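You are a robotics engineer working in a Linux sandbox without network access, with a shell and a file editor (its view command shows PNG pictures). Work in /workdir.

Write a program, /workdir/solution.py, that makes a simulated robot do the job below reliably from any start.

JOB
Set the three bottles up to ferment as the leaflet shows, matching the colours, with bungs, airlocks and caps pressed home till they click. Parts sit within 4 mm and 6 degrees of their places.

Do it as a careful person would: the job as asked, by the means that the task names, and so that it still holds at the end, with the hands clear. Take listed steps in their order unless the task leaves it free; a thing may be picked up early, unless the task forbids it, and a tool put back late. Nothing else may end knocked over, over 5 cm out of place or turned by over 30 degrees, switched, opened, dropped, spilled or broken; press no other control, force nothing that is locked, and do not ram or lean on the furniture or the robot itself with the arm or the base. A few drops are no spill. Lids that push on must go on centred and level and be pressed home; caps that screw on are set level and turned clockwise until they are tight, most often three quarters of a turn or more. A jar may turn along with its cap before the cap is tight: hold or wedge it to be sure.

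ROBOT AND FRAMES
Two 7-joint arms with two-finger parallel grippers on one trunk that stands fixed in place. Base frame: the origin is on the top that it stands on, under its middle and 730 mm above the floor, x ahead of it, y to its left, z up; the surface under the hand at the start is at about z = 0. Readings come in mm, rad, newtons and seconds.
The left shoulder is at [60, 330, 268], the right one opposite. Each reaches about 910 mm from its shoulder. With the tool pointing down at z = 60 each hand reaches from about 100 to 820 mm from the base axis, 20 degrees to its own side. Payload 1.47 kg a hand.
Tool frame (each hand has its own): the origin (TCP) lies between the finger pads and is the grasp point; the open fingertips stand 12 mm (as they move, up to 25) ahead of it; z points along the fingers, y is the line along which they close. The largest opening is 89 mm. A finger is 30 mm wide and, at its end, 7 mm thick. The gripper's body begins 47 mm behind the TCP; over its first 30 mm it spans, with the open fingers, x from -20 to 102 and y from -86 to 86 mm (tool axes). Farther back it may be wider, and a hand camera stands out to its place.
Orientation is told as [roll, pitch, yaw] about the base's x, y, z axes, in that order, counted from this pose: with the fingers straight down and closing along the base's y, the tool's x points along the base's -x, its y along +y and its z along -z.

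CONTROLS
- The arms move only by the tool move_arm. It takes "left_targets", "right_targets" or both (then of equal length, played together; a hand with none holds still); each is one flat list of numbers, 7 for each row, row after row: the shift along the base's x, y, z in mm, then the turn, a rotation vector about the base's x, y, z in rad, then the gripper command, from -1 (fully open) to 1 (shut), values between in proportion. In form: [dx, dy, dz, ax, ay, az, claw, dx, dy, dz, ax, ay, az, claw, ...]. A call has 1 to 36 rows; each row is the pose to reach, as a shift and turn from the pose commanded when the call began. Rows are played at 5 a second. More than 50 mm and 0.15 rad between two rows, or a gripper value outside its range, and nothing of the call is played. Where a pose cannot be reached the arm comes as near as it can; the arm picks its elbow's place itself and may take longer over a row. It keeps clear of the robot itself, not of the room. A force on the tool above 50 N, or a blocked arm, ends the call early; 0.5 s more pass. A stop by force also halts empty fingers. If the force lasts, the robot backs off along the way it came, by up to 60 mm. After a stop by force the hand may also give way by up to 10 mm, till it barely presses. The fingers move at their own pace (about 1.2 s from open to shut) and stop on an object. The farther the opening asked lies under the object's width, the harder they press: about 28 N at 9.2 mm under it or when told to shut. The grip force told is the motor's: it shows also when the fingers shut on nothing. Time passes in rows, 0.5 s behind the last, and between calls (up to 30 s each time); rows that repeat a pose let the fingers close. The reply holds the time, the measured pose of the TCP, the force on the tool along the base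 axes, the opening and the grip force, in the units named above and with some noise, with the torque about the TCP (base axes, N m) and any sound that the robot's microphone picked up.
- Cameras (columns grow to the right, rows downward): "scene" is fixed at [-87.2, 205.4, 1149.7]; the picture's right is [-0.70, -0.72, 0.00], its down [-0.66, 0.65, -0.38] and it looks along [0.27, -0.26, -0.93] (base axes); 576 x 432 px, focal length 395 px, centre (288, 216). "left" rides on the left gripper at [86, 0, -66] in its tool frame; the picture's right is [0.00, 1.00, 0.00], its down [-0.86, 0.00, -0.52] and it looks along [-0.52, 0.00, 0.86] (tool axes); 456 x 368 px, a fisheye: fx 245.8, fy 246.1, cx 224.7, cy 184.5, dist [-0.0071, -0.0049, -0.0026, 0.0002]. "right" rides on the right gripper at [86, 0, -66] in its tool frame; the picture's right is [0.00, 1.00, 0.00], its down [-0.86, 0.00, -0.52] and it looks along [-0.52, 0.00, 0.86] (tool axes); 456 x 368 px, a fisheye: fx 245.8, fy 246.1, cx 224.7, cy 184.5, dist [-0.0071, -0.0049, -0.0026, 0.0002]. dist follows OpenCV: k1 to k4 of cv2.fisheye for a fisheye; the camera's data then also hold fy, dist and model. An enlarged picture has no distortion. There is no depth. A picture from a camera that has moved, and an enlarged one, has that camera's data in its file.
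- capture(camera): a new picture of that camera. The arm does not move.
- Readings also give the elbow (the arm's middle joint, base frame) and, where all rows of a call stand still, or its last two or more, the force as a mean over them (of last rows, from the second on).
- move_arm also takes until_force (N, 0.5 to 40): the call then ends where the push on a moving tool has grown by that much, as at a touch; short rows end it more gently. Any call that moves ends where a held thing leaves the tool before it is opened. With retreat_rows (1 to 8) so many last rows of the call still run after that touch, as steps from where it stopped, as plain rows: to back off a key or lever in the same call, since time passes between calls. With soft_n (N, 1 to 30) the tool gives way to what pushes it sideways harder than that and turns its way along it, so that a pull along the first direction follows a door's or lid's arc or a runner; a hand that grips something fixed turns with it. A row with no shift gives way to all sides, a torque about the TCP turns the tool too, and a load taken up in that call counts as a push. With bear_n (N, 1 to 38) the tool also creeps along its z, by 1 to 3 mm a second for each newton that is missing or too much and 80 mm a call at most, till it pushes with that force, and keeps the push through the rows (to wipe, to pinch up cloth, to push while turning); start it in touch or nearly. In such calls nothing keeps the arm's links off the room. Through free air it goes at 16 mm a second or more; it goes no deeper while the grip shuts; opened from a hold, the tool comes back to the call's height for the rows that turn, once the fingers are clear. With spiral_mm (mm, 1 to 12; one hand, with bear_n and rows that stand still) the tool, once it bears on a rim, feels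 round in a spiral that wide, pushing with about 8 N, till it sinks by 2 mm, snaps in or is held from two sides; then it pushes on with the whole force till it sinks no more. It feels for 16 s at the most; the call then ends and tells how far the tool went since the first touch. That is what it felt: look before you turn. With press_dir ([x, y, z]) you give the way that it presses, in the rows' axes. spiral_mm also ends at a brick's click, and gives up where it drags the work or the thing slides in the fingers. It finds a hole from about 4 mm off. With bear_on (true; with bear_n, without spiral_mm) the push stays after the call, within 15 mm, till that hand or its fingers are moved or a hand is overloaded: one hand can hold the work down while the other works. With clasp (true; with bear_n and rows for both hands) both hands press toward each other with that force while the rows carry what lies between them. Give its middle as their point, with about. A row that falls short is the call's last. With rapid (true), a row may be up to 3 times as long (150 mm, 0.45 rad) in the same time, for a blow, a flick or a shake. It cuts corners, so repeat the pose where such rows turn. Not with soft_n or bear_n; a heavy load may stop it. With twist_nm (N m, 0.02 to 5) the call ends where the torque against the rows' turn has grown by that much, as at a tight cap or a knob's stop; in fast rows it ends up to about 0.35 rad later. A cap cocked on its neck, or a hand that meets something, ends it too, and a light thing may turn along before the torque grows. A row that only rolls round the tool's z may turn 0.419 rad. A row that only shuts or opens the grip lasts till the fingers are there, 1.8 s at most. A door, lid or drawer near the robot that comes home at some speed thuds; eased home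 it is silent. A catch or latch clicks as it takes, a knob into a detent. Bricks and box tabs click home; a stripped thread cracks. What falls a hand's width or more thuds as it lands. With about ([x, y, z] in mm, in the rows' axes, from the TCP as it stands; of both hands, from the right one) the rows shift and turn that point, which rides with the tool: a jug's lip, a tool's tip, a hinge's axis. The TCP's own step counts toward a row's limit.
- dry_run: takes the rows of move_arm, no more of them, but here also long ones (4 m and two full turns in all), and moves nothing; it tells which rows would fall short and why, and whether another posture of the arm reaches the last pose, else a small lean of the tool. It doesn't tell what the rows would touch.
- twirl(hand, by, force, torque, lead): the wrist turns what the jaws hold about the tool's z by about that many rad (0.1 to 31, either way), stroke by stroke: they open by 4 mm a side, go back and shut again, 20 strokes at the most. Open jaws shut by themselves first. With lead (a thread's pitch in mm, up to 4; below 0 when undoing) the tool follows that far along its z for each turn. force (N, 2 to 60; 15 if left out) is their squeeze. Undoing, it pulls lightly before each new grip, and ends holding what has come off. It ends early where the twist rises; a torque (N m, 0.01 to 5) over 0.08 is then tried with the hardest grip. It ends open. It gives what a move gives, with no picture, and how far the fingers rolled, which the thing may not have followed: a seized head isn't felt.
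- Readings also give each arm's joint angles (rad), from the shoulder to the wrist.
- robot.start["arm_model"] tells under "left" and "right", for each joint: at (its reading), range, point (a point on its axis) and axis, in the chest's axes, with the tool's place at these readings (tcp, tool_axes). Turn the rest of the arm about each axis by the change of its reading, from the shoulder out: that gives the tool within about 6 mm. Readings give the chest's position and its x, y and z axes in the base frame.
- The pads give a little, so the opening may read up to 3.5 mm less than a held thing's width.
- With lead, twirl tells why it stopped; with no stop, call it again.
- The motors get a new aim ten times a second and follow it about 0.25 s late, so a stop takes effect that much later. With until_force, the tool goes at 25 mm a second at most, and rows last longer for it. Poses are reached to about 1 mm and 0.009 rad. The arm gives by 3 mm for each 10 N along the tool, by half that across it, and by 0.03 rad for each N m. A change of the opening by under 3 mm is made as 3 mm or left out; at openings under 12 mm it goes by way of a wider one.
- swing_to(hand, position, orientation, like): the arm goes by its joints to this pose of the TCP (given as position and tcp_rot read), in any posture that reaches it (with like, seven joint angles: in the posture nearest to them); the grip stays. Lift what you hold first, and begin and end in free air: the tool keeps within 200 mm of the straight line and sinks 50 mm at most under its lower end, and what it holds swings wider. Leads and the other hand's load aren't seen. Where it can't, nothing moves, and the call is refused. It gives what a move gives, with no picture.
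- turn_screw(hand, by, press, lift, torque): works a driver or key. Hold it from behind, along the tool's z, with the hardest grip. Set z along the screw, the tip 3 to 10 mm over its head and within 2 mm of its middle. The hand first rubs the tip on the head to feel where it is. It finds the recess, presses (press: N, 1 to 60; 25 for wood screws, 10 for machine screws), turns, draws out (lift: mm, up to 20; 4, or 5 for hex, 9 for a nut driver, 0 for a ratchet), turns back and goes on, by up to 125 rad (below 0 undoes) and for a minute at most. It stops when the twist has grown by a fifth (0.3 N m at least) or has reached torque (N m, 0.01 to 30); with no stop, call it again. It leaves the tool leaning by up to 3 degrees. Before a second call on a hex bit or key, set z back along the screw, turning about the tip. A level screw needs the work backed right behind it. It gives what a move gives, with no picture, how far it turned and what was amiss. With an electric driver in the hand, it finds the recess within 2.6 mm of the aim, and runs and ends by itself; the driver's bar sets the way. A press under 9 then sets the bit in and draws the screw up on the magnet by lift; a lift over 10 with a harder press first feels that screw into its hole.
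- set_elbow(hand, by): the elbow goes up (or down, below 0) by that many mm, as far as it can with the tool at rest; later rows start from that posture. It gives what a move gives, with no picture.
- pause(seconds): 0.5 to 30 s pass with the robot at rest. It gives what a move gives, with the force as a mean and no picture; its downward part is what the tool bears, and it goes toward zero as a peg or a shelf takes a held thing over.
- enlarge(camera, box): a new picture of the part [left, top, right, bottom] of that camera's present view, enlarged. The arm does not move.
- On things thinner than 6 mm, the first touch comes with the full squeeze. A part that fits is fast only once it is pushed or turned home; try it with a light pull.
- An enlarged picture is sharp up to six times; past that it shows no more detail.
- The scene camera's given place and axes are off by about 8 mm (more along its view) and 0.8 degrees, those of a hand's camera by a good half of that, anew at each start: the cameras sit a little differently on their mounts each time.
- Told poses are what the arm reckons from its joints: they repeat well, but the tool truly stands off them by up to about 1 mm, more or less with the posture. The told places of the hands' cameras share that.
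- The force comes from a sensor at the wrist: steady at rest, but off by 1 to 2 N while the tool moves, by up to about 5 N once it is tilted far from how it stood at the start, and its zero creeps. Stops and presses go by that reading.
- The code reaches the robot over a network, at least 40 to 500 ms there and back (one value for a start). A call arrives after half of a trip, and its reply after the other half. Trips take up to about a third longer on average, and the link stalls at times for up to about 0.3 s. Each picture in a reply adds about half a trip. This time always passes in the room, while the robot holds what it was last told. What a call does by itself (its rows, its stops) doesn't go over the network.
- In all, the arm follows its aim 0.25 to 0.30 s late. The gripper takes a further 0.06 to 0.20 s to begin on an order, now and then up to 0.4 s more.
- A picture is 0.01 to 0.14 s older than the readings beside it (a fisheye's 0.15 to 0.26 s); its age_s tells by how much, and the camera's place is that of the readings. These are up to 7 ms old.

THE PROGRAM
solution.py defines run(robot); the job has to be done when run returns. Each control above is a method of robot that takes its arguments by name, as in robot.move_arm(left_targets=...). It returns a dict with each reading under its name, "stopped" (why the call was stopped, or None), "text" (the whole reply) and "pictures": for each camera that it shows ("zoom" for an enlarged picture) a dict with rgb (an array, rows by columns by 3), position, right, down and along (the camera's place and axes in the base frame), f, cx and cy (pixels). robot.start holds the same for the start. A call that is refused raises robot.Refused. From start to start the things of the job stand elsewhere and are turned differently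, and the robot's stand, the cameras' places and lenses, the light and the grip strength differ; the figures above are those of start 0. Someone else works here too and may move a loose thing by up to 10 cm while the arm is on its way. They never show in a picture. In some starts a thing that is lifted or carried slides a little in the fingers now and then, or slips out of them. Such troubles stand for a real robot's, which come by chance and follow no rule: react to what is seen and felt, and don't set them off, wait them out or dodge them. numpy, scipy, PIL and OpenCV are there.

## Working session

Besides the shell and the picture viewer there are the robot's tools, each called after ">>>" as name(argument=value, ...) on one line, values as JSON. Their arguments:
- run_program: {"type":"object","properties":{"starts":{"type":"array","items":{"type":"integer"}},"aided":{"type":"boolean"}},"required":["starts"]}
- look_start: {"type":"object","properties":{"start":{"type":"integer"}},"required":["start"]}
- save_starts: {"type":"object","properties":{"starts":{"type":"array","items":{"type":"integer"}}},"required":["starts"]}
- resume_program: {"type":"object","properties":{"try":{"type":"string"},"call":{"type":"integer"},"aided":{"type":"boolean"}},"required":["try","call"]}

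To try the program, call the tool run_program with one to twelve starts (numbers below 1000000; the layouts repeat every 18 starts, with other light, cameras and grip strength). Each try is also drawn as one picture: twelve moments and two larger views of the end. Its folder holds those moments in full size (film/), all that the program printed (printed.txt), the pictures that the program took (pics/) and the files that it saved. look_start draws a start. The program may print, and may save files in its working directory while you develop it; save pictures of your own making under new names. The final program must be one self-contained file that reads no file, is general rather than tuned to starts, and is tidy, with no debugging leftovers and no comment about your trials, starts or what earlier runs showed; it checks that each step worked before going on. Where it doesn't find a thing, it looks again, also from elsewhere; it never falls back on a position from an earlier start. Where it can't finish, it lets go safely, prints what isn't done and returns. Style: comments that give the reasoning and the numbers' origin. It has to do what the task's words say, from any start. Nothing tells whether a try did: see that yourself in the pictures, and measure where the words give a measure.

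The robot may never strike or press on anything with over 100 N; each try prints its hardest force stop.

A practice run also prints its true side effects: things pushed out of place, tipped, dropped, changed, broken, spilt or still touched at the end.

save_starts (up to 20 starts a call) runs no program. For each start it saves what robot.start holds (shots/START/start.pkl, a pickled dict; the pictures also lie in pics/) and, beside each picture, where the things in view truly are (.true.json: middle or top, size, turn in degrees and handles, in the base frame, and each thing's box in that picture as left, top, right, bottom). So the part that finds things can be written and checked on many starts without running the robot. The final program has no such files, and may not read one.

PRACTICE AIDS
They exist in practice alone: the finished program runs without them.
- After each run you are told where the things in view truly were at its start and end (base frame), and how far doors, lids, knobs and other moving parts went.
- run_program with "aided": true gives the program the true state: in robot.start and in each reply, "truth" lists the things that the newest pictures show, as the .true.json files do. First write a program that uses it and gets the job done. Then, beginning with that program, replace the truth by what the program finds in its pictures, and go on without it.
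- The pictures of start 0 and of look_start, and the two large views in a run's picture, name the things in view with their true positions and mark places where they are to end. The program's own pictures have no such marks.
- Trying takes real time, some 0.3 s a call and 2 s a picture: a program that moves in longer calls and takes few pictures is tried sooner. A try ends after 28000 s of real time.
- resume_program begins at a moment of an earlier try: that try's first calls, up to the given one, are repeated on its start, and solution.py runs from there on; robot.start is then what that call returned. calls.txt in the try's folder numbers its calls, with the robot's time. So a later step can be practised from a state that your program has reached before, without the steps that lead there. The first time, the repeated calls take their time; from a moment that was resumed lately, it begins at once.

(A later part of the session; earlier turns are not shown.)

```bash
cd /workdir; cat src/g_plan.py
```

```text
# ---------------------------------------------------------------------------- grasps

NOTCH = 15 * DEGREE  # the step of the headings and tilts that are tried
GAP = 4.5            # between a pad and the part, as the fingers pass it
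EASY, FAIR = 11, 15  # costs of a move: one beyond FAIR is worth a detour


@dataclass(eq=False)
class Hold:
    """A way to have a part between the pads."""
    part: Part      # in the tool frame
    contact: float  # the place on its axis that is gripped
    lean: float     # the tool's tilt while the part is upright, or at any time if held endwise
    width: float
    cost: float

    @property
    def endwise(self):
        return abs(self.part.axis[1]) > 0.5


@dataclass(eq=False)
class Stance:
    """A pose of the hand at a part, which it comes to and leaves straight from above."""
    hold: Hold
    heading: float
    rise: float
    posture: np.ndarray  # at the upper end
    cost: float

    def pose_at(self, part):
        position, axes = poses_at(part, [self.hold], np.array([self.heading]))
        return position[0], axes[0]


@lru_cache(None)
def holds_of(kind, cramped):
    """Holds in which only the pads touch.

    For cramped places (1) there are also those near a pad's edge, and for the worst (2) the
    same with the tilts in between.
    """
    holds = []
    edges = product((0, -8, 8), (0, 3)) if cramped else [(0, 0)]
    grips = enumerate(kind.grips if cramped else kind.grips[:2])
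    leans = (np.arange(-12, 12) + 0.5 * (cramped == 2)) * NOTCH
    for (aside, short), (rank, (radius, contact, past)), lean in product(edges, grips, leans):
        axis = np.array([np.sin(lean), 0, -np.cos(lean)])
        point = np.array([aside, 0, fingertip(2 * radius) - past + short])
        part = Part(kind, point - axis * contact, axis)
        if clearance(hand_balls(2 * radius + 3.2)[None], drums_of([part]))[0] >= 0:
            cost = 0.5 * rank + abs(aside) / 8 + short / 2 + 3 * (radius < 5)
            holds.append(Hold(part, contact, lean, 2 * radius, cost))
    if cramped == 1 and kind is AIRLOCK:  # one that lies along something is taken by its ends
        size = kind.shape.length
        for sign, aside, tilt in product((-1, 1), (0, -7, 7), np.arange(-2, 3) * NOTCH):
            origin = np.array([aside, -sign * size / 2, fingertip(size) - 7])
            part = Part(kind, origin, np.array([0.0, sign, 0.0]))
            holds.append(Hold(part, size / 2, tilt, size, 5 + abs(aside) / 7))
    return holds


def stands(part):
    return abs(part.axis[2]) > np.cos(10 * DEGREE)


def poses_at(part, holds, headings):
    """The tool's poses that give these holds. A lying part sets the heading, but for its sign."""
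    lean, sideways = np.array([(hold.lean, hold.part.axis[1]) for hold in holds]).T
    slope = 0.0 if part.axis[2] > 0 else np.pi
    if not stands(part):
        own = heading_of(part.axis)
        sign = np.where(np.cos(headings - own) > 0, 1, -1)
        headings = own + np.where(sideways, sideways * np.pi / 2, (sign < 0) * np.pi)
        slope = np.where(sideways, 0, sign * np.arccos(part.axis[2]))
    axes = tool_axes(headings, wrap(lean - slope))
    contact = np.array([hold.contact for hold in holds])[:, None]
    gripped = np.array([hold.part.at(hold.contact) for hold in holds])
    return part.at(contact) - (axes @ gripped[..., None])[..., 0], axes


def hand_room(position, axes, width, obstacles):
    """The room of the fingers over the top, of the fingers beside things, and of the rest.

    The first obstacle is the top. The tips reach lowest once they have closed.
    """
    closed = carried(finger_balls(width), position, axes)
    fingers = np.hstack([closed, carried(finger_balls(width + 2 * GAP), position, axes)])
    return np.array([clearance(closed, obstacles[:1]), clearance(fingers, obstacles[1:]),
                     clearance(carried(HAND_BODY, position, axes), obstacles)])


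def stances(arm, part, holds, obstacles, clear_height):
    """The best stance for each hold that the arm can take; the tips come from clear_height."""
    if stands(part):
        headings = np.arange(24) * NOTCH
        holds = [hold for hold in holds if -hold.part.axis[2] * part.axis[2] > 0.4]
    else:
        headings = heading_of(part.axis) + np.array([0, np.pi])
        holds = [hold for hold in holds if not hold.endwise or abs(part.axis[2]) < 0.15]
    if not holds:
        return {}
    index, heading = grid(np.arange(len(holds)), headings)
    position, axes = poses_at(part, [holds[i] for i in index], heading)
    tilt = np.abs(heading_and_tilt(axes)[1])
    width = np.array([hold.width for hold in holds])[index]
    rise = np.maximum(clear_height - position[:, 2] - axes[:, 2, 2] * 22 + 15 * np.sin(tilt), 30)
    # The wrist lies 258 behind the TCP and reaches 645 from the shoulder.
    stretch = length(position - 258 * axes[..., 2] - arm.chain.shoulder)
    cost = np.where((tilt < 65 * DEGREE) & (stretch < 645), 2 * tilt ** 2 + 2 * tilt, np.inf)
    near = [obstacles[0]] + [o for o in obstacles[1:] if o.distance(part.middle) < 420]
    now = np.flatnonzero(cost < np.inf)
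    floor, fingers, body = hand_room(position[now], axes[now], width[now], near)
    fits = (floor > 0.7) & (fingers > 0) & (body > 0)
    cost[now] += np.where(fits, 4 / (1 + np.abs(fingers)) + 12 / (3 + np.abs(body)), np.inf)
    now = np.flatnonzero(cost < np.inf)
    if not len(now):
        return {}
    upper, valid = arm.chain.solve(position[now] + np.outer(rise[now], UP), axes[now])
    q, room, strain, hand = upper, ROOMY, 0, finger_balls(width[now] + 2 * GAP)
    for share in (1, 0.6, 0.3, 0.1, 0):
        there = position[now] + np.outer(rise[now] * share, UP)
        q, reached = arm.chain.follow(q, there, axes[now])
        valid &= reached
        for balls in (HAND_BODY, hand) if share else ():
            valid &= clearance(carried(balls, there, axes[now]), near) >= 0
        room = np.minimum(room, clearance(arm.chain.link_balls(q)[:, 9:], obstacles))
        strain = np.maximum(strain, arm.chain.strain(q))
    strain = strain + 0.1 * np.abs(upper - arm.posture).max(1)  # between equals, the nearest
    cost[now] += np.where(valid & (room > 0), 10 / (5 + np.abs(room)) + strain, np.inf)
    best = {}
    for i, posture in zip(now, upper):
        hold = holds[index[i]]
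        if cost[i] < (best[hold].cost if hold in best else np.inf):
            best[hold] = Stance(hold, heading[i], rise[i], posture, cost[i])
    return best


@dataclass(eq=False)
class Move:
    """One part taken from where it is to a target."""
    arm: Arm
    part: Part
    target: Part
    pick: Stance
    place: Stance
    failures: int = 0  # of moves like it

    def resembles(self, other):
        return (self.arm is other.arm and self.part.kind is other.part.kind
                and length(self.part.middle - other.part.middle) < 20
                and abs(self.pick.hold.lean - other.pick.hold.lean) < 1.5 * NOTCH
                and np.cos(self.pick.heading - other.pick.heading) > 0.8)

    @property
    def cost(self):
        """A seat is found best with an upright hand; an airlock that lay needs half a right angle."""
        hold, usual = self.pick.hold, 45 * DEGREE if self.part.kind is AIRLOCK else 15 * DEGREE
        slant = max(0, abs(hold.lean) - usual) / NOTCH * (self.target.origin[2] > 17)
        return hold.cost + self.pick.cost + self.place.cost + 3 * slant + 3 * self.failures


def cheapest(moves):
    return min(filter(None, moves), key=lambda move: move.cost, default=None)


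class Scene:
    """What is where, and which move is to be made next."""

    def __init__(self, arms, bench):
        self.arms, self.bench = arms, bench
        self.loose = []
        self.stacks = [[], [], [], []]  # in the three rings, and in the socket
        self.steps = [list(zip(kinds, range(3))) for kinds in
                      (BOTTLES, BUNGS, [AIRLOCK] * 3, [FLOAT] * 3, [CAP] * 3)] + [[(THERMOMETER, 3)]]
        self.failed = []  # moves that did not work
        self.missed = []  # parts that were not where they had been seen
        self.memo = {}

    def undone(self):
        """The steps that are left, each as its kinds and their stacks."""
        left = [[(kind, i) for kind, i in step if all(p.kind is not kind for p in self.stacks[i])]
                for step in self.steps]
        return [step for step in left if step]

    def unpressed(self):
        return [part for part in sum(self.stacks, [])
                if SEATS[part.kind.family].clicks and not part.pressed]

    def seat_of(self, i):
        """The thing that takes the next part of a stack."""
        below = [part for part in self.stacks[i] if part.kind is not FLOAT]
        return below[-1] if below else [*self.bench.rings, self.bench.socket][i]

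    def target(self, kind, i, height=None):
        height = SEATS[kind.family].release if height is None else height
        return Part(kind, np.append(self.seat_of(i).origin[:2], height))

    def parts(self):
        return self.loose + sum(self.stacks, [])

    def parts_before(self, kind):
        """The stacks as they will be when a kind's last part is due."""
        parts = []
        for step in self.steps:
            parts += [self.target(k, i, SEATS[k.family].home) for k, i in step]
            if step[0][0].family == kind.family:
                return parts[:-len(step)] if len(step) == 1 else parts
        return parts

    def obstacles(self, arm, parts, other_posture=None):
        other = next(a for a in self.arms if a is not arm)
        posture = other.parked if other_posture is None else other_posture
        return self.bench.obstacles() + drums_of(parts) + robot_obstacles(arm, other, posture)

    def stances(self, arm, part, cramped, parts, clear_height):
        key = (arm.name, part.kind, *part.origin, *part.axis, cramped, tuple(parts), clear_height)
        if key not in self.memo:
            self.memo[key] = stances(arm, part, holds_of(part.kind, cramped),
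                                     self.obstacles(arm, parts), clear_height)
        return self.memo[key]

    def hover_height(self, part):
        """Where the tips wait till the place has been looked at: over any thing set there."""
        tallest = max(other.heights[1] for other in [part, *self.loose]
                      if other is part or other.kind is not THERMOMETER)
        return round(max(tallest + 25, part.heights[1] + 48, 100))

    def picks(self, arm, part, cramped, parts):
        return self.stances(arm, part, cramped, parts, self.hover_height(part))

    def can_pick(self, part, parts):
        parts = [other for other in parts if other is not part]
        return any(self.picks(arm, part, cramped, parts) for cramped in range(3) for arm in self.arms)

    def move(self, part, target, parts, entry=0.0):
        """The best way to take a part to a target among these parts, or None."""
        parts = [other for other in parts if other is not part]
        clear_height = round(max(entry, target.heights[0] + 20) + 40 + target.kind.shape.length)
        moves = []
        for cramped, good_enough in enumerate((EASY, FAIR, np.inf)):
            for arm in self.arms:
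                picks = self.picks(arm, part, cramped, parts)
                places = picks and self.stances(arm, target, cramped, parts, clear_height)
                moves += [Move(arm, part, target, picks[hold], places[hold])
                          for hold in picks if hold in places]
            for move in moves:
                move.failures = sum(map(move.resembles, self.failed))
            if any(move.cost < good_enough for move in moves):
                break
        return cheapest(moves)

    def move_home(self, part, i, parts):
        return self.move(part, self.target(part.kind, i), parts, SEATS[part.kind.family].entry)

    def free_spots(self, part, near):
        """Places on the bare top with room for the hand, those near a point first."""
        x, y = grid(np.arange(170, 620, 25), np.arange(-520, 620, 25))
        spots = np.column_stack([x, y, np.full(len(x), 25.0)])
        others = [other for other in self.loose if other is not part]
        room = np.min([o.distance(spots) for o in self.obstacles(self.arms[0], others)[1:]], 0)
        room = np.minimum(room, np.minimum(self.bench.tray.distance(spots) - 15,
                                           -self.bench.top.distance(spots) - 40))
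        cost = np.linalg.norm(spots - near, axis=1) - 6 * np.minimum(room, 95)
        chosen = []
        for i in np.argsort(cost):
            if room[i] > 55 and all(np.linalg.norm(spots[i] - spot) > 70 for spot in chosen):
                chosen.append(spots[i])
        return [spot * [1, 1, 0] for spot in chosen[:10]]

    def rests(self, part, spot, turns):
        """The ways to put a part on a spot that leave so many quarter turns to be made."""
        if turns != 1 and part.kind not in SLENDER:
            return [resting(part.kind, UP if turns == 0 else -UP, 0).moved(spot)]
        foot = min((arm.chain.foot for arm in self.arms), key=lambda foot: length(foot - spot))
        return [resting(part.kind, level(heading_of(foot - spot) + twist), 0).moved(spot)
                for twist in (0, 0.9, -0.9)]  # the lower end points away from the arm

    def move_aside(self, part, i):
        """A move to a free spot from which the part can be taken further, or None.

        A hand turns a part by a quarter turn at most. So one that has fallen over is first
        stood up, and one that stands on its head is first laid on its side.
        """
        present = [other for other in self.parts() if other is not part]
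        if part.detours >= 5 or not self.can_pick(part, present):
            return None
        seat = self.seat_of(i).origin
        later = [other for other in self.parts_before(part.kind)
                 if other.kind is not part.kind or length((other.origin - seat)[:2]) > 30]
        later += [other for other in self.loose if other is not part]
        due = 0 if part.kind in SLENDER else round(angle_between(part.axis, UP) / (np.pi / 2))
        spots = self.free_spots(part, (part.middle + seat) / 2)
        for turns in range(max(due - 1, 0), due + 1):
            found = []
            for spot in spots:
                for rest in self.rests(part, spot, turns):
                    if not (first := self.move(part, rest, present)):
                        continue
                    if turns:
                        second = cheapest(self.move(rest, onward, present)
                                          for onward in self.rests(part, spot, turns - 1))
                    else:
                        second = self.move_home(rest, i, later)
                    if second:
                        found.append((first.cost + second.cost, second.cost, first))
                if len(found) > 3 or any(onward < EASY for _, onward, _ in found):
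                    break
            if found:
                return min(found, key=lambda f: f[0])[2]
        return None

    def stack_for(self, part):
        """The nearest stack that lacks such a part."""
        wanting = [i for step in self.undone() for kind, i in step if kind is part.kind]
        return min(wanting, key=lambda i: np.linalg.norm(self.seat_of(i).origin - part.origin))

    def in_the_way(self, part):
        """Whether a part lies on the tray, or the stacks would shut it in."""
        due = self.undone()[0][0][0].family
        if part.kind.family == due:
            return False
        if clearance(part.balls(3)[None], [replace(self.bench.tray, half=(36, 175, 100))])[0] < 0:
            return True
        return not self.can_pick(part, self.parts_before(part.kind))

    def next_move(self):
        """The next move, and the stack that it leads to, which is None for a move aside."""
        step, self.memo = self.undone()[0], {}
        for part in self.loose:
            if not part.vetted and self.in_the_way(part):
                if move := self.move_aside(part, self.stack_for(part)):
                    return move, None
            part.vetted = True
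        ready = [part for part in self.loose if any(part.kind is kind for kind, _ in step)]
        moves = {(part, i): self.move_home(part, i, self.parts())
                 for part in ready for kind, i in step if kind is part.kind}
        if not moves:
            raise Mishap(f"no {step[0][0].name} is to be seen")
        # Share the parts out so that the fewest need a detour, and begin with the easiest.
        sharings = [[(part, i) for part, (_, i) in zip(order, step) if (part, i) in moves]
                    for order in permutations(ready + [None] * (len(step) - len(ready)), len(step))]

        def cost(pair):
            return moves[pair].cost if moves[pair] else 100
        pairs = sorted(min(sharings, key=lambda s: sum(cost(p) - 200 for p in s)), key=cost)
        if cost(pairs[0]) < FAIR:
            return moves[pairs[0]], pairs[0][1]
        for part, i in pairs:
            if not part.detours and (move := self.move_aside(part, i)):
                return move, None
        if moves[pairs[0]]:
            return moves[pairs[0]], pairs[0][1]
        part, i = pairs[0]
        if move := self.move_aside(part, i):
            return move, None
        # Else its neighbours have to go, if the part can be had without them.
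        neighbours = sorted((p for p in self.loose if p is not part and p.kind is not THERMOMETER),
                            key=lambda p: length(p.middle - part.middle))

        def can_be_had(gone):
            return self.can_pick(part, [other for other in self.parts() if other not in gone])
        for ranks in () if can_be_had([]) else ([0], [1], [2], [0, 1], [0, 1, 2]):
            gone = [neighbours[k] for k in ranks if k < len(neighbours)]
            for other in gone if can_be_had(gone) else ():
                if move := self.move_aside(other, self.stack_for(other)):
                    return move, None
        raise Mishap(f"no way was found to fetch the {part.kind.name}")
```

```bash
cd /workdir; cat src/i_job.py
```

```text
# ---------------------------------------------------------------------------- the job

SQUEEZE = 9.5  # an opening this far under a part's width gives the full grip
# Where to try once a part has come down on the rim, in tolerances of the seat: along the
# camera's line of sight first, where a picture tells least, then across it.
OFFSETS = [(0, 0), (0, 0), (1, 0), (-1, 0), (0, 1), (0, -1), (2, 0), (-2, 0), (3, 0), (-3, 0)]
PATIENCE = 7  # mishaps in a row, with no part put in its place between them
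MOST_STEPS = 150  # the job itself has 16 moves and 9 presses
PLACES = [f"to the {ring.name}" for ring in RINGS] + ["to the socket"]


class Job(Surveyor):
    def __init__(self, robot):
        super().__init__(robot)
        self.current = None  # the move that is under way

    def approach(self, arm, stance):
        self.travel(self.other(arm), self.other(arm).parked)
        self.travel(arm, stance.posture)
        arm.way_out = arm.position[2]

    def rise(self, arm):
        """Leave a place straight upward."""
        height, arm.way_out = arm.way_out, None
        if height is not None:
            arm.move(arm.position + UP * max(height - arm.position[2], 0), step=25, hold=2)

    def holds(self, move):
        """Whether the pads are on something as wide as the part; they give by up to 3.5."""
        arm = move.arm
        return -5 < arm.opening - move.pick.hold.width < 3 and arm.reading("grasp_force") > 8

    def check_grip(self, move):
        if not self.holds(move):
            raise Mishap(f"the {move.part.kind.name} is not in the fingers")

    def fetch(self, move):
        """Look at a part from above and from near, grip it, and lift it.

        Tells whether it could: seen from near, the part may leave the fingers no room.
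        """
        arm, part, stance, hold = move.arm, move.part, move.pick, move.pick.hold
        arm.set_opening(hold.width + 2 * GAP)
        self.approach(arm, stance)
        views = [self.capture(arm)]
        self.review(views[0])
        position, axes = stance.pose_at(part)
        hover = UP * min(part.heights[1] + 38 - position[2], stance.rise)
        arm.move(position + hover, axes, hold=2)
        views.append(self.enlarge(arm, corners_round([part], 10)))
        views = [self.screened(view, part) for view in views]
        there = measure(part, views[1:], self.scene.bench)[1] > 0.35  # it may have been moved since
        if not (there and confirm(part, views, self.scene.bench, (4, 2, 1))):
            raise Mishap(f"the {part.kind.name} is not where it was")
        position, axes = stance.pose_at(part)
        if hand_room(position[None], axes[None], hold.width, self.obstacles(arm, part)).min() < -1:
            self.rise(arm)
            return False
        if length((position - arm.position)[:2]) > 1.5:
            arm.move(position + hover, axes)
        if arm.move(position, axes, until_force=6):
            if arm.position[2] > position[2] + 2.5:
                raise Mishap(f"the fingers met something beside the {part.kind.name}")
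            arm.move(arm.position + UP * 2)
        arm.set_opening(max(hold.width - SQUEEZE, 0))
        self.check_grip(move)
        off = part.into(*arm.measured()).at(hold.contact) - hold.part.at(hold.contact)
        arm.load = hold.part.moved(off * [1, 0, 1])  # the pads have centred it between them
        self.scene.loose.remove(part)
        self.rise(arm)
        self.check_grip(move)
        if part.kind is AIRLOCK:  # it is clear, and shows best now, against the dark top
            self.measure_load(arm, self.enlarge(arm, corners_round([arm.carried()], 10)))
        return True

    def measure_load(self, arm, view):
        """See how the load sits: it can slide and turn between the pads, but not across them.

        The camera tells its distance poorly, so it counts as having slid only if that fits
        clearly better. Against the room, a clear part is not lighter than its background.
        """
        view.screen([])
        position, axes = arm.measured()
        load = arm.carried()
        cue = "glass" if load.kind is AIRLOCK else None
        found, support = fit(load, [view], 0.7, (0.005, 0.01, 0.005), (1.5, 0.8), cue, axes)
        slid, better = fit(load, [view], (3, 0.7, 3), (0.01, 0.08, 0.01), (6, 3, 1.5, 0.8), cue, axes)
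        if better > support + 0.12:
            found, support = slid, better
        if support > 0.5:
            arm.load = found.into(position, axes)
        return support

    def bring(self, arm, target, share=1.0, **manner):
        """Move so that the load takes the target's pose, by what the joints measure now."""
        position, axes = arm.measured()
        load = arm.carried()
        twist = np.cross(load.axis, target.axis)
        twist = turn(twist * (length(twist) > 0.012))  # less than that is the joints' play
        shift = target.origin - position - twist @ (load.origin - position)
        return arm.move(arm.position + share * shift, twist @ arm.axes, **manner)

    def measure_seat(self, move, i, views):
        """Take a picture of the load together with its seat, so that the camera's errors cancel."""
        arm, seat = move.arm, self.scene.seat_of(i)
        self.check_grip(move)
        load, rim = arm.carried(), np.append(seat.origin[:2], SEATS[move.part.kind.family].entry)
        reach = min(seat.kind.shape.radius, 38 if seat.kind in RINGS else 20) + 8
        around = level(np.arange(8) * np.pi / 4) * reach
        view = self.enlarge(arm, np.vstack([rim + around, rim + around - UP * 15,
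                                            corners_round([load], 5)]))
        self.measure_load(arm, view)
        views.append(self.screened(view, seat, arm.carried()))
        found, support = fit(seat, views[-2:], (2, 2, 0.7), 0, (4, 2, 1))
        if support > 0.3:
            seat.origin = np.append(found.origin[:2], seat.origin[2])
        return support

    def insert(self, move, i):
        """Lower the load into its seat. If it stops on the rim, lift it and try a little aside."""
        arm, kind, views = move.arm, move.part.kind, []
        seat = SEATS[kind.family]
        self.approach(arm, move.place)
        if self.measure_seat(move, i, views) < 0.3:
            raise Mishap(f"the {self.scene.seat_of(i).kind.name} is not where it was")
        for offset in OFFSETS:
            self.bring(arm, self.scene.target(kind, i, seat.entry + 12), step=20, hold=2)
            self.measure_seat(move, i, views)
            aside = turn(UP * heading_and_tilt(arm.axes)[0])[:, :2] @ offset * seat.tolerance
            target = self.scene.target(kind, i, seat.entry + 4).moved(aside)
            for share in (1, 0.6, 0.6, 0.6):  # the arm overshoots by 0.5 where it turns back
                self.bring(arm, target, share, hold=1)
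                if length((arm.carried().origin - target.origin)[:2]) < 0.3 * seat.tolerance:
                    break
            self.check_grip(move)
            self.link.sounds.clear()
            bottom = seat.release - (0 if kind is FLOAT else 4)
            for force in (5, 12):  # a touch first; more only for a part that is in and rubs
                arm.move(arm.position - UP * (arm.carried().origin[2] - bottom), step=3,
                         until_force=force)
                depth = seat.entry - arm.carried().origin[2]
                if depth > seat.entry - seat.release - 3.2:
                    return
                if depth < 4:
                    break
            self.check_grip(move)
        raise Mishap(f"the {kind.name} does not go into its place")

    def let_go(self, move):
        move.arm.load = None
        move.arm.set_opening(move.pick.hold.width + 2 * GAP)
        self.rise(move.arm)

    def check_placed(self, arm, part, i):
        """See that the top part of a stack sits in its place, within the job's 4 mm.

        Where one picture leaves a doubt, more are taken from other sides.
        """
        views = []
        for heading in (None, -70, 70, 0):
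            if heading is not None:
                self.hover(arm, part.origin, 340, heading)
            views.append(self.enlarge(arm, corners_round([part], 12)))
            views[-1].screen([])
            twist, limit = (0.1, 4) if len(views) > 2 else (0, 2.5)
            found, support = fit(part, views, (2, 2, 3), twist, (8, 4, 1.5))
            if support > 0.3 and length(found.middle - part.middle) < limit:
                return
        self.scene.stacks[i].remove(part)
        if support < 0.5:
            raise Mishap(f"the {part.kind.name} is not in its place")
        print(f"the {part.kind.name} sits askew, and is taken up anew")
        self.scene.loose.append(Part(part.kind, found.origin, found.axis))

    def set_down(self, move, stance, target):
        """Put the load on the top, or back where it was."""
        arm = move.arm
        self.approach(arm, stance)
        self.check_grip(move)
        self.measure_load(arm, self.enlarge(arm, corners_round([arm.carried()], 10)))
        self.bring(arm, target.moved(UP * 35), step=20)
        self.bring(arm, target.moved(-UP * 4), step=4, until_force=4)
        rest = arm.carried()
        self.let_go(move)
        self.scene.loose.append(replace(rest, detours=move.part.detours + 1, vetted=True))

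    def press(self, part, i):
        """Press a push fit home with the fingertips: a grip would slide at 24 N."""
        opening = 14  # the tips then span the hole of a bung and the mouth of an airlock
        top = part.kind.shape.length
        hold = Hold(Part(part.kind, UP * (fingertip(opening) + top), -UP), top, 0, opening, 0)
        others = [other for other in self.scene.parts() if other is not part]
        options = []
        for arm in self.arms:
            obstacles = self.scene.obstacles(arm, others)
            idle = np.abs(arm.posture - arm.parked).max() < 0.1
            options += [(stance.cost + 2 * idle, arm, stance) for stance in
                        stances(arm, part, [hold], obstacles, part.heights[1] + 45).values()]
        if not options:
            raise Mishap(f"no hand can press the {part.kind.name}")
        _, arm, stance = min(options, key=lambda option: option[0])
        arm.set_opening(opening)
        self.approach(arm, stance)
        position, axes = stance.pose_at(part)
        # They click at 5 to 35 N. The arm gives 1 mm for 1.7 N, so 34 mm is way enough; the
        # stop comes 0.3 s late, so the harder pushes go slower.
        for force, step in ((22, 2), (33, 1.3), (40, 1.2)):
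            arm.move(position + UP * 4, axes, step=25)
            self.link.sounds.clear()
            arm.move(position - UP * 34, step=step, until_force=force)
            if self.link.clicked():
                part.pressed = True
                break
        part.presses += 1
        self.rise(arm)
        if part.pressed:
            part.origin[2] = SEATS[part.kind.family].home
        else:
            print(f"the {part.kind.name} did not click")
            self.check_placed(arm, part, i)

    def put_on_stack(self, move, i):
        kind, seat = move.part.kind, SEATS[move.part.kind.family]
        self.link.sounds.clear()
        try:
            self.insert(move, i)
        except Mishap:
            if self.holds(move):
                raise
            print(f"the {kind.name} slipped out of the fingers")  # perhaps into its place
        part = self.scene.target(kind, i, seat.release if seat.clicks else seat.home)
        part.pressed = self.link.clicked()
        self.scene.stacks[i].append(part)
        self.let_go(move)
        self.check_placed(move.arm, part, i)

    def step(self):
        """Press one part, or make one move. Tells whether there was anything left to do."""
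        self.current = None
        for i, stack in enumerate(self.scene.stacks):
            if stack and stack[-1] in self.scene.unpressed() and stack[-1].presses < 3:
                self.press(stack[-1], i)
                return True
        if not self.scene.undone():
            return False
        move, i = self.scene.next_move()
        print(f"taking the {move.part.kind.name} " + ("aside" if i is None else PLACES[i]))
        self.current = move
        if not self.fetch(move):
            self.scene.failed.append(move)
        elif i is None:
            self.set_down(move, move.place, move.target)
        else:
            self.put_on_stack(move, i)
        return True

    def recover(self):
        """Get the hands free and out from between the things."""
        for arm in self.arms:
            holds = arm.load is not None and self.holds(self.current)
            if not holds:
                arm.load = None
                if arm.reading("grasp_force") > 8:
                    arm.set_opening(min(arm.opening + 2 * GAP, FULL_OPENING))
            self.rise(arm)
            if holds:
                self.set_down(self.current, self.current.pick, self.current.part)
            arm.set_opening(FULL_OPENING)

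    def left_to_do(self):
        if self.scene is None:
            return ["everything, as the top could not be surveyed"]
        return ([f"pressing the {part.kind.name} till it clicks" for part in self.scene.unpressed()]
                + [f"taking the {kind.name} {PLACES[i]}" for kind, i in sum(self.scene.undone(), [])])

    def work(self):
        """Go on step by step; after a mishap, look at the top again, each time from elsewhere."""
        stale, mishaps, least = True, 0, np.inf
        for _ in range(MOST_STEPS):
            try:
                if stale:
                    self.recover()
                    self.survey((mishaps + 1) % 3 - 1)
                    stale = False
                elif not self.step():
                    return
            except Mishap as mishap:
                print(f"{mishap}; looking again")
                if self.current and not stale:
                    self.scene.failed.append(self.current)
                stale, mishaps = True, mishaps + 1
            if self.scene and len(sum(self.scene.undone(), [])) < least:
                mishaps, least = 0, len(sum(self.scene.undone(), []))
            if mishaps >= PATIENCE:
                return

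    def finish(self):
        """Put down whatever is held, and take the hands away."""
        with suppress(Mishap):
            self.recover()
        for arm in self.arms:
            with suppress(Mishap):
                if arm.load:  # it could not be put back: lower it till it rests on something
                    arm.way_out = arm.position[2]
                    arm.move(arm.position - UP * (arm.carried().heights[0] + 5), until_force=4)
                    self.let_go(self.current)
                self.travel(arm, arm.parked)


def run(robot):
    job = Job(robot)
    job.work()
    job.finish()
    left = job.left_to_do()
    print("not done: " + "; ".join(left) if left else "done")
```

```bash
cd /workdir; cat t2.py; echo ----; cat sv.py; echo ----; cat t8.py; echo ---; cat stl.py; cat ovl.py; cat show.sh; ls runs; nproc; free -m
```

```text
from dl import *
import prog, sv, gc
NAME=sv.NAME
def first(i):
    j=load(RUNS[i])
    for v in j.views:
        if v.robot_balls is None: print('no balls')
        v.screen([])
    P=Plans(j.views); rings=[fit(r,nearest_views(j.views,r,8),(5,5,0))[0] for r in find_rings(P)]
    B=Bench(rings,[a.chain.foot for a in j.arms]); sc=B.find_leaflet(P),B.find_rack(P); j.scene=Scene(j.arms,B)
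    return j
def check(j,label):
    rep=[]; prog.REPORT=lambda *a:rep.append(a); t=time.time()
    j.take_stock(j.views); out=[]
    for kind,score,trust,p in rep:
        T=[x for x in j.truth if x['name']==NAME.get(p.kind.name,p.kind.name)] or [dict(centre=[0,0,999],tilt=0)]; x=min(T,key=lambda x:np.linalg.norm(p.middle-x['centre'])); e=p.middle-x['centre']
        tl=np.degrees(angle_between(p.axis,UP)); good=np.linalg.norm(e)<4.5 and abs(tl-x['tilt'])<6; taken=any(p is q for q in j.scene.loose)
        if good and taken: out.append(f"{kind.name[:3]} {score:.2f}/{trust:.2f}") if trust<0.6 else 0
        elif taken: out.append(f"[WRONG {kind.name} {score:.2f}/{trust:.2f} {e.round()} at {p.middle.round()} tilt {tl:.0f}/{x['tilt']}]")
        elif good and not any(overlap(p,q) for q in j.scene.loose): out.append(f"[LOST {kind.name} {score:.2f}/{trust:.2f}]")
        elif trust>0.2 and not any(overlap(p,q) for q in j.scene.parts()): out.append(f"(ghost {kind.name[:3]} {score:.2f}/{trust:.2f})")
    print(label,f"{len(j.scene.loose)}/{len(sum(j.scene.undone(),[]))}",'%.0fs'%(time.time()-t),*out,flush=True)
if __name__=='__main__':
  for a in sys.argv[1:]:
    j=sv.resurvey(a.split(':')[0],int(a.split(':')[1])) if ':' in a else first(int(a))
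    check(j,a); del j; gc.collect()
----
# offline re-survey: sv.py run call(of the survey's end)
from stl import *
import time
NAME={'airlock':'airlock','float':'airlock float','cap':'dust cap','plum bottle':'plum wine bottle','gooseberry bottle':'gooseberry wine bottle'}
def resurvey(run,n):
    s=state(run,n); fs=sorted(f for f in glob.glob(f'runs/{run}/st/sweep*.pkl') if int(f[-7:-4])<=n)[-2:]
    sw=[]; s.truth=[]
    for f,a in zip(fs,s.arms):
        d=pickle.load(open(f,'rb')); sw.append([View(p,a,b) for p,b in d['views']]); s.truth+=d['truth']
    s.views=sum(sw,[]); it=iter(sw)
    s.travel=lambda *a:None; s.sweep=lambda a,sh:next(it)
    return s
if __name__=='__main__':
    import prog
    s=resurvey(sys.argv[1],int(sys.argv[2])); m=prog.measure
    def mm(part,views,bench,*a):
        r=m(part,views,bench,*a)
        if len(sys.argv)>3 and sys.argv[3] in part.kind.name: print('   ',part.kind.name,part.middle,part.axis,'->',r[0].middle,r[0].axis,round(r[1],2),plausibility(r[0],bench))
        return r
    prog.measure=mm
    t=time.time(); s.survey(0); print('%.0fs'%(time.time()-t))
    for p in s.scene.loose: print(p.kind.name,p.middle.round(),round(np.degrees(angle_between(p.axis,UP))),round(m(p,nearest_views(s.views,p,5),s.scene.bench)[1],2))
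----
# offline planning test on found parts, with routes
from dl import *
from stl import put, worst
import prog
K={k.name:k for k in BOTTLES+BUNGS+RINGS+[AIRLOCK,FLOAT,CAP,THERMOMETER]}
def setup(i):
    if not os.path.exists(f'v/start{i}.pkl'):
        D=pickle.load(open(RUNS[i]+'/data.pkl','rb')); pickle.dump({**D['start'],'pictures':{'left':None,'right':None}},open(f'v/start{i}.pkl','wb'))
    class R: start=pickle.load(open(f'v/start{i}.pkl','rb')); Refused=Exception
    j=Job(R); B0,found=pickle.load(open(f'v/found{i}.pkl','rb'))
    B=Bench([Part(K[r.kind.name],r.origin) for r in B0.rings],B0.feet); B.leaflet,B.rack,B.pegs=B0.leaflet,B0.rack,B0.pegs
    S=j.scene=Scene(j.arms,B); S.loose=[Part(K[p.kind.name],p.origin,p.axis) for p,s in found if s>.3]
    if i==7 and sum(p.kind is CAP for p in S.loose)<3: S.loose.append(Part(CAP,np.array([206,-354,0.])))
    for a in j.arms: put(a,a.parked)
    return j,S
import os
def say(m,i):
    t=[np.degrees(heading_and_tilt(poses_at(p,[s.hold],np.array([s.heading]))[1][0])[1]) for p,s in ((m.part,m.pick),(m.target,m.place))]
    return f"{m.part.kind.name[:3]}{m.arm.name[0].upper()}>{'%d'%i if i is not None else '(%d,%d,%d)'%(*m.target.middle[:2],np.degrees(angle_between(m.target.axis,UP)).round())}:{m.cost:.0f}"+(f"/{t[0]:.0f},{t[1]:.0f}" if max(np.abs(t))>3 else '')+(f"h{m.pick.hold.contact}" if m.pick.hold.cost else '')
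def go(j,arm,q):
    if np.abs(q-arm.posture).max()<0.05: return ''
    J=Journey(arm,q,j.obstacles(arm)); flag=[]; ww=J.winding_way
    def w(): t=time.time(); r=ww(); flag.append('~%.0fs'%(time.time()-t)); return r
    J.winding_way=w; st=J.way(); put(arm,q)
    return ' NOWAY' if st is None else ''.join(flag)
def simulate(j,S,routes=True,limit=30):
    out=[]
    while S.undone() and len(out)<limit:
        try: m,i=S.next_move()
        except Mishap as e: out.append('FAIL '+str(e)+str([(p.middle.round(),p.axis.round(1)) for p in S.loose if p.kind is S.undone()[0][0][0]])); break
        s=say(m,i); a=m.arm; o=j.other(a)
        if routes:
            a.asked_opening=a.link.readings[a.name+'_width']=m.pick.hold.width+9
            s+=go(j,o,o.parked)+go(j,a,m.pick.posture)
        S.loose.remove(m.part); S.memo.clear()
        if routes: a.load=m.pick.hold.part; s+=go(j,a,m.place.posture); a.load=None
        out.append(s)
        if i is None: S.loose.append(replace(m.target,detours=m.part.detours+1,vetted=True))
        else: S.stacks[i].append(S.target(m.part.kind,i,SEATS[m.part.kind.family].home))
    return out
if __name__=='__main__':
  for i in map(int,sys.argv[1:]):
    t=time.time(); j,S=setup(i); out=simulate(j,S); print(i,'%.0fs'%(time.time()-t),*out,flush=True)
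---
import pickle
from ovl import *
def state(run,n):
    D=pickle.load(open(f'/workdir/runs/{run}/st/{n:03d}.pkl','rb')); S=pickle.load(open(f'/workdir/runs/{run}/st/start.pkl','rb'))
    class R: start=S; Refused=Exception
    s=Job(R); s.link.readings.update(D['readings']); un=lambda t:Part(KINDS[t[0]],*t[1:])
    for a,d in zip(s.arms,D['arms']): a.__dict__.update(d)
    b=Bench([un(t) for t in D['rings']],[a.chain.foot for a in s.arms]); b.socket=un(D['socket']); b.pegs=D['pegs']; b.rack,*b.leaflet=[Box(*x) for x in D['boxes']]
    s.scene=Scene(s.arms,b); s.scene.loose=[un(t) for t in D['loose']]; s.scene.stacks=[[un(t) for t in st] for st in D['stacks']]
    return s
def put(arm,q):
    p,A=(a[0] for a in arm.chain.forward(q[None])[:2]); r=arm.link.readings
    r[arm.name+'_joint angles']=q; r[arm.name+'_position']=p; r[arm.name+'_tcp_rot']=Rotation.from_matrix(A@REST_AXES).as_euler('xyz'); arm.position,arm.axes=p,A
def worst(arm,q,balls,obs,n=3):
    r=[clearance(arm_balls(arm.chain,np.atleast_2d(q),balls),[o]).min() for o in obs]
    return [(round(r[i],1),type(obs[i]).__name__,obs[i].centre.round()) for i in np.argsort(r)[:n]]
import pickle, glob, sys, os
from prog import *
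from mont import mont
np.set_printoptions(suppress=True,precision=2,linewidth=200)
KINDS={k.name:k for k in BOTTLES+BUNGS+RINGS+[AIRLOCK,FLOAT,CAP,THERMOMETER,SOCKET]}
def ld(f):
    d=pickle.load(open(f,'rb')); vs=[]
    for p,depth,mount,grey in d['views']:
        class A: pass
        A.mount=mount; A.grey=grey
        v=View(p,A); v.depth=depth; vs.append(v)
    d['views']=vs; k=KINDS[d['part'][0]]
    d['part']=Part(k,d['part'][1],d['part'][2]); d['out']=Part(k,*d['out'])
    return d
def truth_of(d,part):
    x=min(d['truth'],key=lambda x:np.linalg.norm(part.middle-x['centre'])); return np.array(x['centre']),x['tilt']
def draw(v,parts,label=''):
    im=v.rgb[...,::-1].copy()
    for p,c in zip(parts,[(0,0,255),(255,0,0),(0,160,0)]):
        A=axes_round(p.axis); P,_=p.kind.shape.outline((v.eye-p.origin)@A,1.5); U=v.project(p.origin+P@A.T)
        for u in U: cv2.circle(im,(int(u[0]+.5),int(u[1]+.5)),0,c,-1)
    cv2.putText(im,label,(3,14),0,0.5,(0,255,255),1)
    return im
#!/bin/bash
awk -F'[][]' -v a=$2 -v b=$3 '$2>=a && $2<=b' /workdir/runs/$1/log.txt | sed 's/STOP stopped in row \([0-9]*\) ([a-z]* hand): the force on the tool changed by as much as was asked; the commanded pose now l[a-z]* */TOUCH\1 /; s/ uf=None//; s/ rot 0.0//; s/ t=[0-9.]*//; s/  */ /g' | grep -v "move \[0. 0. 0.\].*g=0\.[0-9] " | cut -c1-${4:-190}
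002_start0
003_start0
004_start0
005_start0
006_start0
007_start0
008_start10
009_start0
009_start10
010_start0
011_start0
012_start0
013_start0
014_start100
015_start108
015_start109
015_start110
015_start111
015_start112
015_start113
015_start114
015_start115
015_start116
016_start117
016_start119
016_start120
016_start121
016_start122
016_start123
016_start124
016_start125
017_start1
018_start0
018_start1
019_start1
020_start0
020_start200
020_start202
020_start205
020_start215
2
               total        used        free      shared  buff/cache   available
Mem:            3984         293        3774          13          82        3691
Swap:              0           0           0
```

```bash
cd /workdir; grep -n "REFUSED\|MISHAP" runs/020_start*/log.txt | cut -c1-330; echo; grep -n -B6 -A6 "^\[680\] REFUSED" runs/020_start200/log.txt | cut -c1-300
```

```text
runs/020_start200/log.txt:94:[122] MISHAP in set_down stopped in row 5 (right hand): the held thing left the tool
runs/020_start200/log.txt:150:[187] MISHAP in fetch stopped in row 5 (left hand): the held thing left the tool
runs/020_start200/log.txt:750:[621] MISHAP in fetch the cap is not where it was
runs/020_start200/log.txt:793:[676] REFUSED swing_to swing_to was refused: it found no way there; nothing moved
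runs/020_start200/log.txt:795:[678] REFUSED swing_to swing_to was refused: it found no way there; nothing moved
runs/020_start200/log.txt:797:[680] REFUSED swing_to swing_to was refused: it found no way there; nothing moved
runs/020_start200/log.txt:798:[680] MISHAP in fetch swing_to was refused: it found no way there; nothing moved
runs/020_start200/log.txt:842:[735] MISHAP in fetch the right arm fell short of a pose
runs/020_start200/log.txt:887:[792] REFUSED swing_to swing_to was refused: it found no way there; nothing moved
runs/020_start200/log.txt:889:[794] REFUSED swing_to swing_to was refused: it found no way there; nothing moved
runs/020_start200/log.txt:891:[796] REFUSED swing_to swing_to was refused: it found no way there; nothing moved
runs/020_start200/log.txt:892:[796] MISHAP in fetch swing_to was refused: it found no way there; nothing moved
runs/020_start200/log.txt:930:[846] REFUSED swing_to swing_to was refused: it found no way there; nothing moved
runs/020_start200/log.txt:932:[848] REFUSED swing_to swing_to was refused: it found no way there; nothing moved
runs/020_start200/log.txt:934:[850] REFUSED swing_to swing_to was refused: it found no way there; nothing moved
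runs/020_start200/log.txt:935:[850] MISHAP in fetch swing_to was refused: it found no way there; nothing moved
runs/020_start205/log.txt:173:[181] MISHAP in fetch stopped in row 5 (right hand): the held thing left the tool
runs/020_start205/log.txt:231:[242] MISHAP in fetch the cider bottle is not in the fingers
runs/020_start205/log.txt:522:[470] REFUSED swing_to swing_to was refused: it found no way there; nothing moved
runs/020_start205/log.txt:524:[472] REFUSED swing_to swing_to was refused: it found no way there; nothing moved
runs/020_start205/log.txt:526:[474] REFUSED swing_to swing_to was refused: it found no way there; nothing moved
runs/020_start205/log.txt:527:[474] MISHAP in fetch swing_to was refused: it found no way there; nothing moved
runs/020_start205/log.txt:568:[526] REFUSED swing_to swing_to was refused: it found no way there; nothing moved
runs/020_start205/log.txt:570:[528] REFUSED swing_to swing_to was refused: it found no way there; nothing moved
runs/020_start205/log.txt:572:[530] REFUSED swing_to swing_to was refused: it found no way there; nothing moved
runs/020_start205/log.txt:573:[530] MISHAP in fetch swing_to was refused: it found no way there; nothing moved
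runs/020_start205/log.txt:613:[582] REFUSED swing_to swing_to was refused: it found no way there; nothing moved
runs/020_start205/log.txt:615:[584] REFUSED swing_to swing_to was refused: it found no way there; nothing moved
runs/020_start205/log.txt:617:[586] REFUSED swing_to swing_to was refused: it found no way there; nothing moved
runs/020_start205/log.txt:618:[586] MISHAP in fetch swing_to was refused: it found no way there; nothing moved
runs/020_start205/log.txt:909:[815] MISHAP in next_move no cap is to be seen
runs/020_start215/log.txt:316:[278] MISHAP in set_down stopped (left hand): the held thing left the tool
runs/020_start215/log.txt:398:[357] REFUSED swing_to swing_to was refused: it found no way there; nothing moved
runs/020_start215/log.txt:583:[482] MISHAP in check_placed the airlock is not in its place

791-[674] R move [0. 0. 0.] rot 0.0 uf=None t=1060.2 at [230.5  20.7 370.2] w=47.7 g=0.0 F=[0.0, 0.6, 0.2]  
792-[675] R swing to [ 286.  -221.6  248.3] t=1062.8 at [ 286.2 -222.   247.8] w=47.7 g=0.0 F=[0.6, 0.6, 0.7]  
793-[676] REFUSED swing_to swing_to was refused: it found no way there; nothing moved
794-[677] R swing to [ 239.8 -285.7  162.8] t=1064.8 at [ 239.8 -285.9  162.5] w=47.7 g=0.1 F=[0.3, -0.3, 0.1]  
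795-[678] REFUSED swing_to swing_to was refused: it found no way there; nothing moved
796-[679] R swing to [ 206.7 -321.   138.2] t=1066.3 at [ 206.5 -321.3  138.1] w=47.7 g=0.1 F=[0.2, -0.8, -0.4]  
797:[680] REFUSED swing_to swing_to was refused: it found no way there; nothing moved
798-[680] MISHAP in fetch swing_to was refused: it found no way there; nothing moved
799-[681] R move [0. 0. 0.] rot 0.0 uf=None t=1068.1 at [ 206.7 -321.4  137.9] w=88.7 g=0.1 F=[-0.3, -0.8, -0.4]  
800-[682] R swing to [ 264.7 -473.5  480. ] t=1071.7 at [ 265.  -473.9  480.2] w=88.7 g=0.0 F=[0.0, 0.7, 0.3]  
801-[683] L swing to [404.  475.3 420.1] t=1074.0 at [403.7 476.3 419.8] w=88.7 g=0.1 F=[-0.1, -0.4, 0.3]  
802-[684] L swing to [415.9 240.9 390.1] t=1075.6 at [415.5 240.8 390.5] w=88.7 g=0.1 F=[0.0, -0.6, 0.6]  
803-[685] L swing to [286.7  50.1 360. ] t=1078.0 at [286.9  50.6 360. ] w=88.7 g=0.0 F=[-0.2, -0.8, 0.0]  
```

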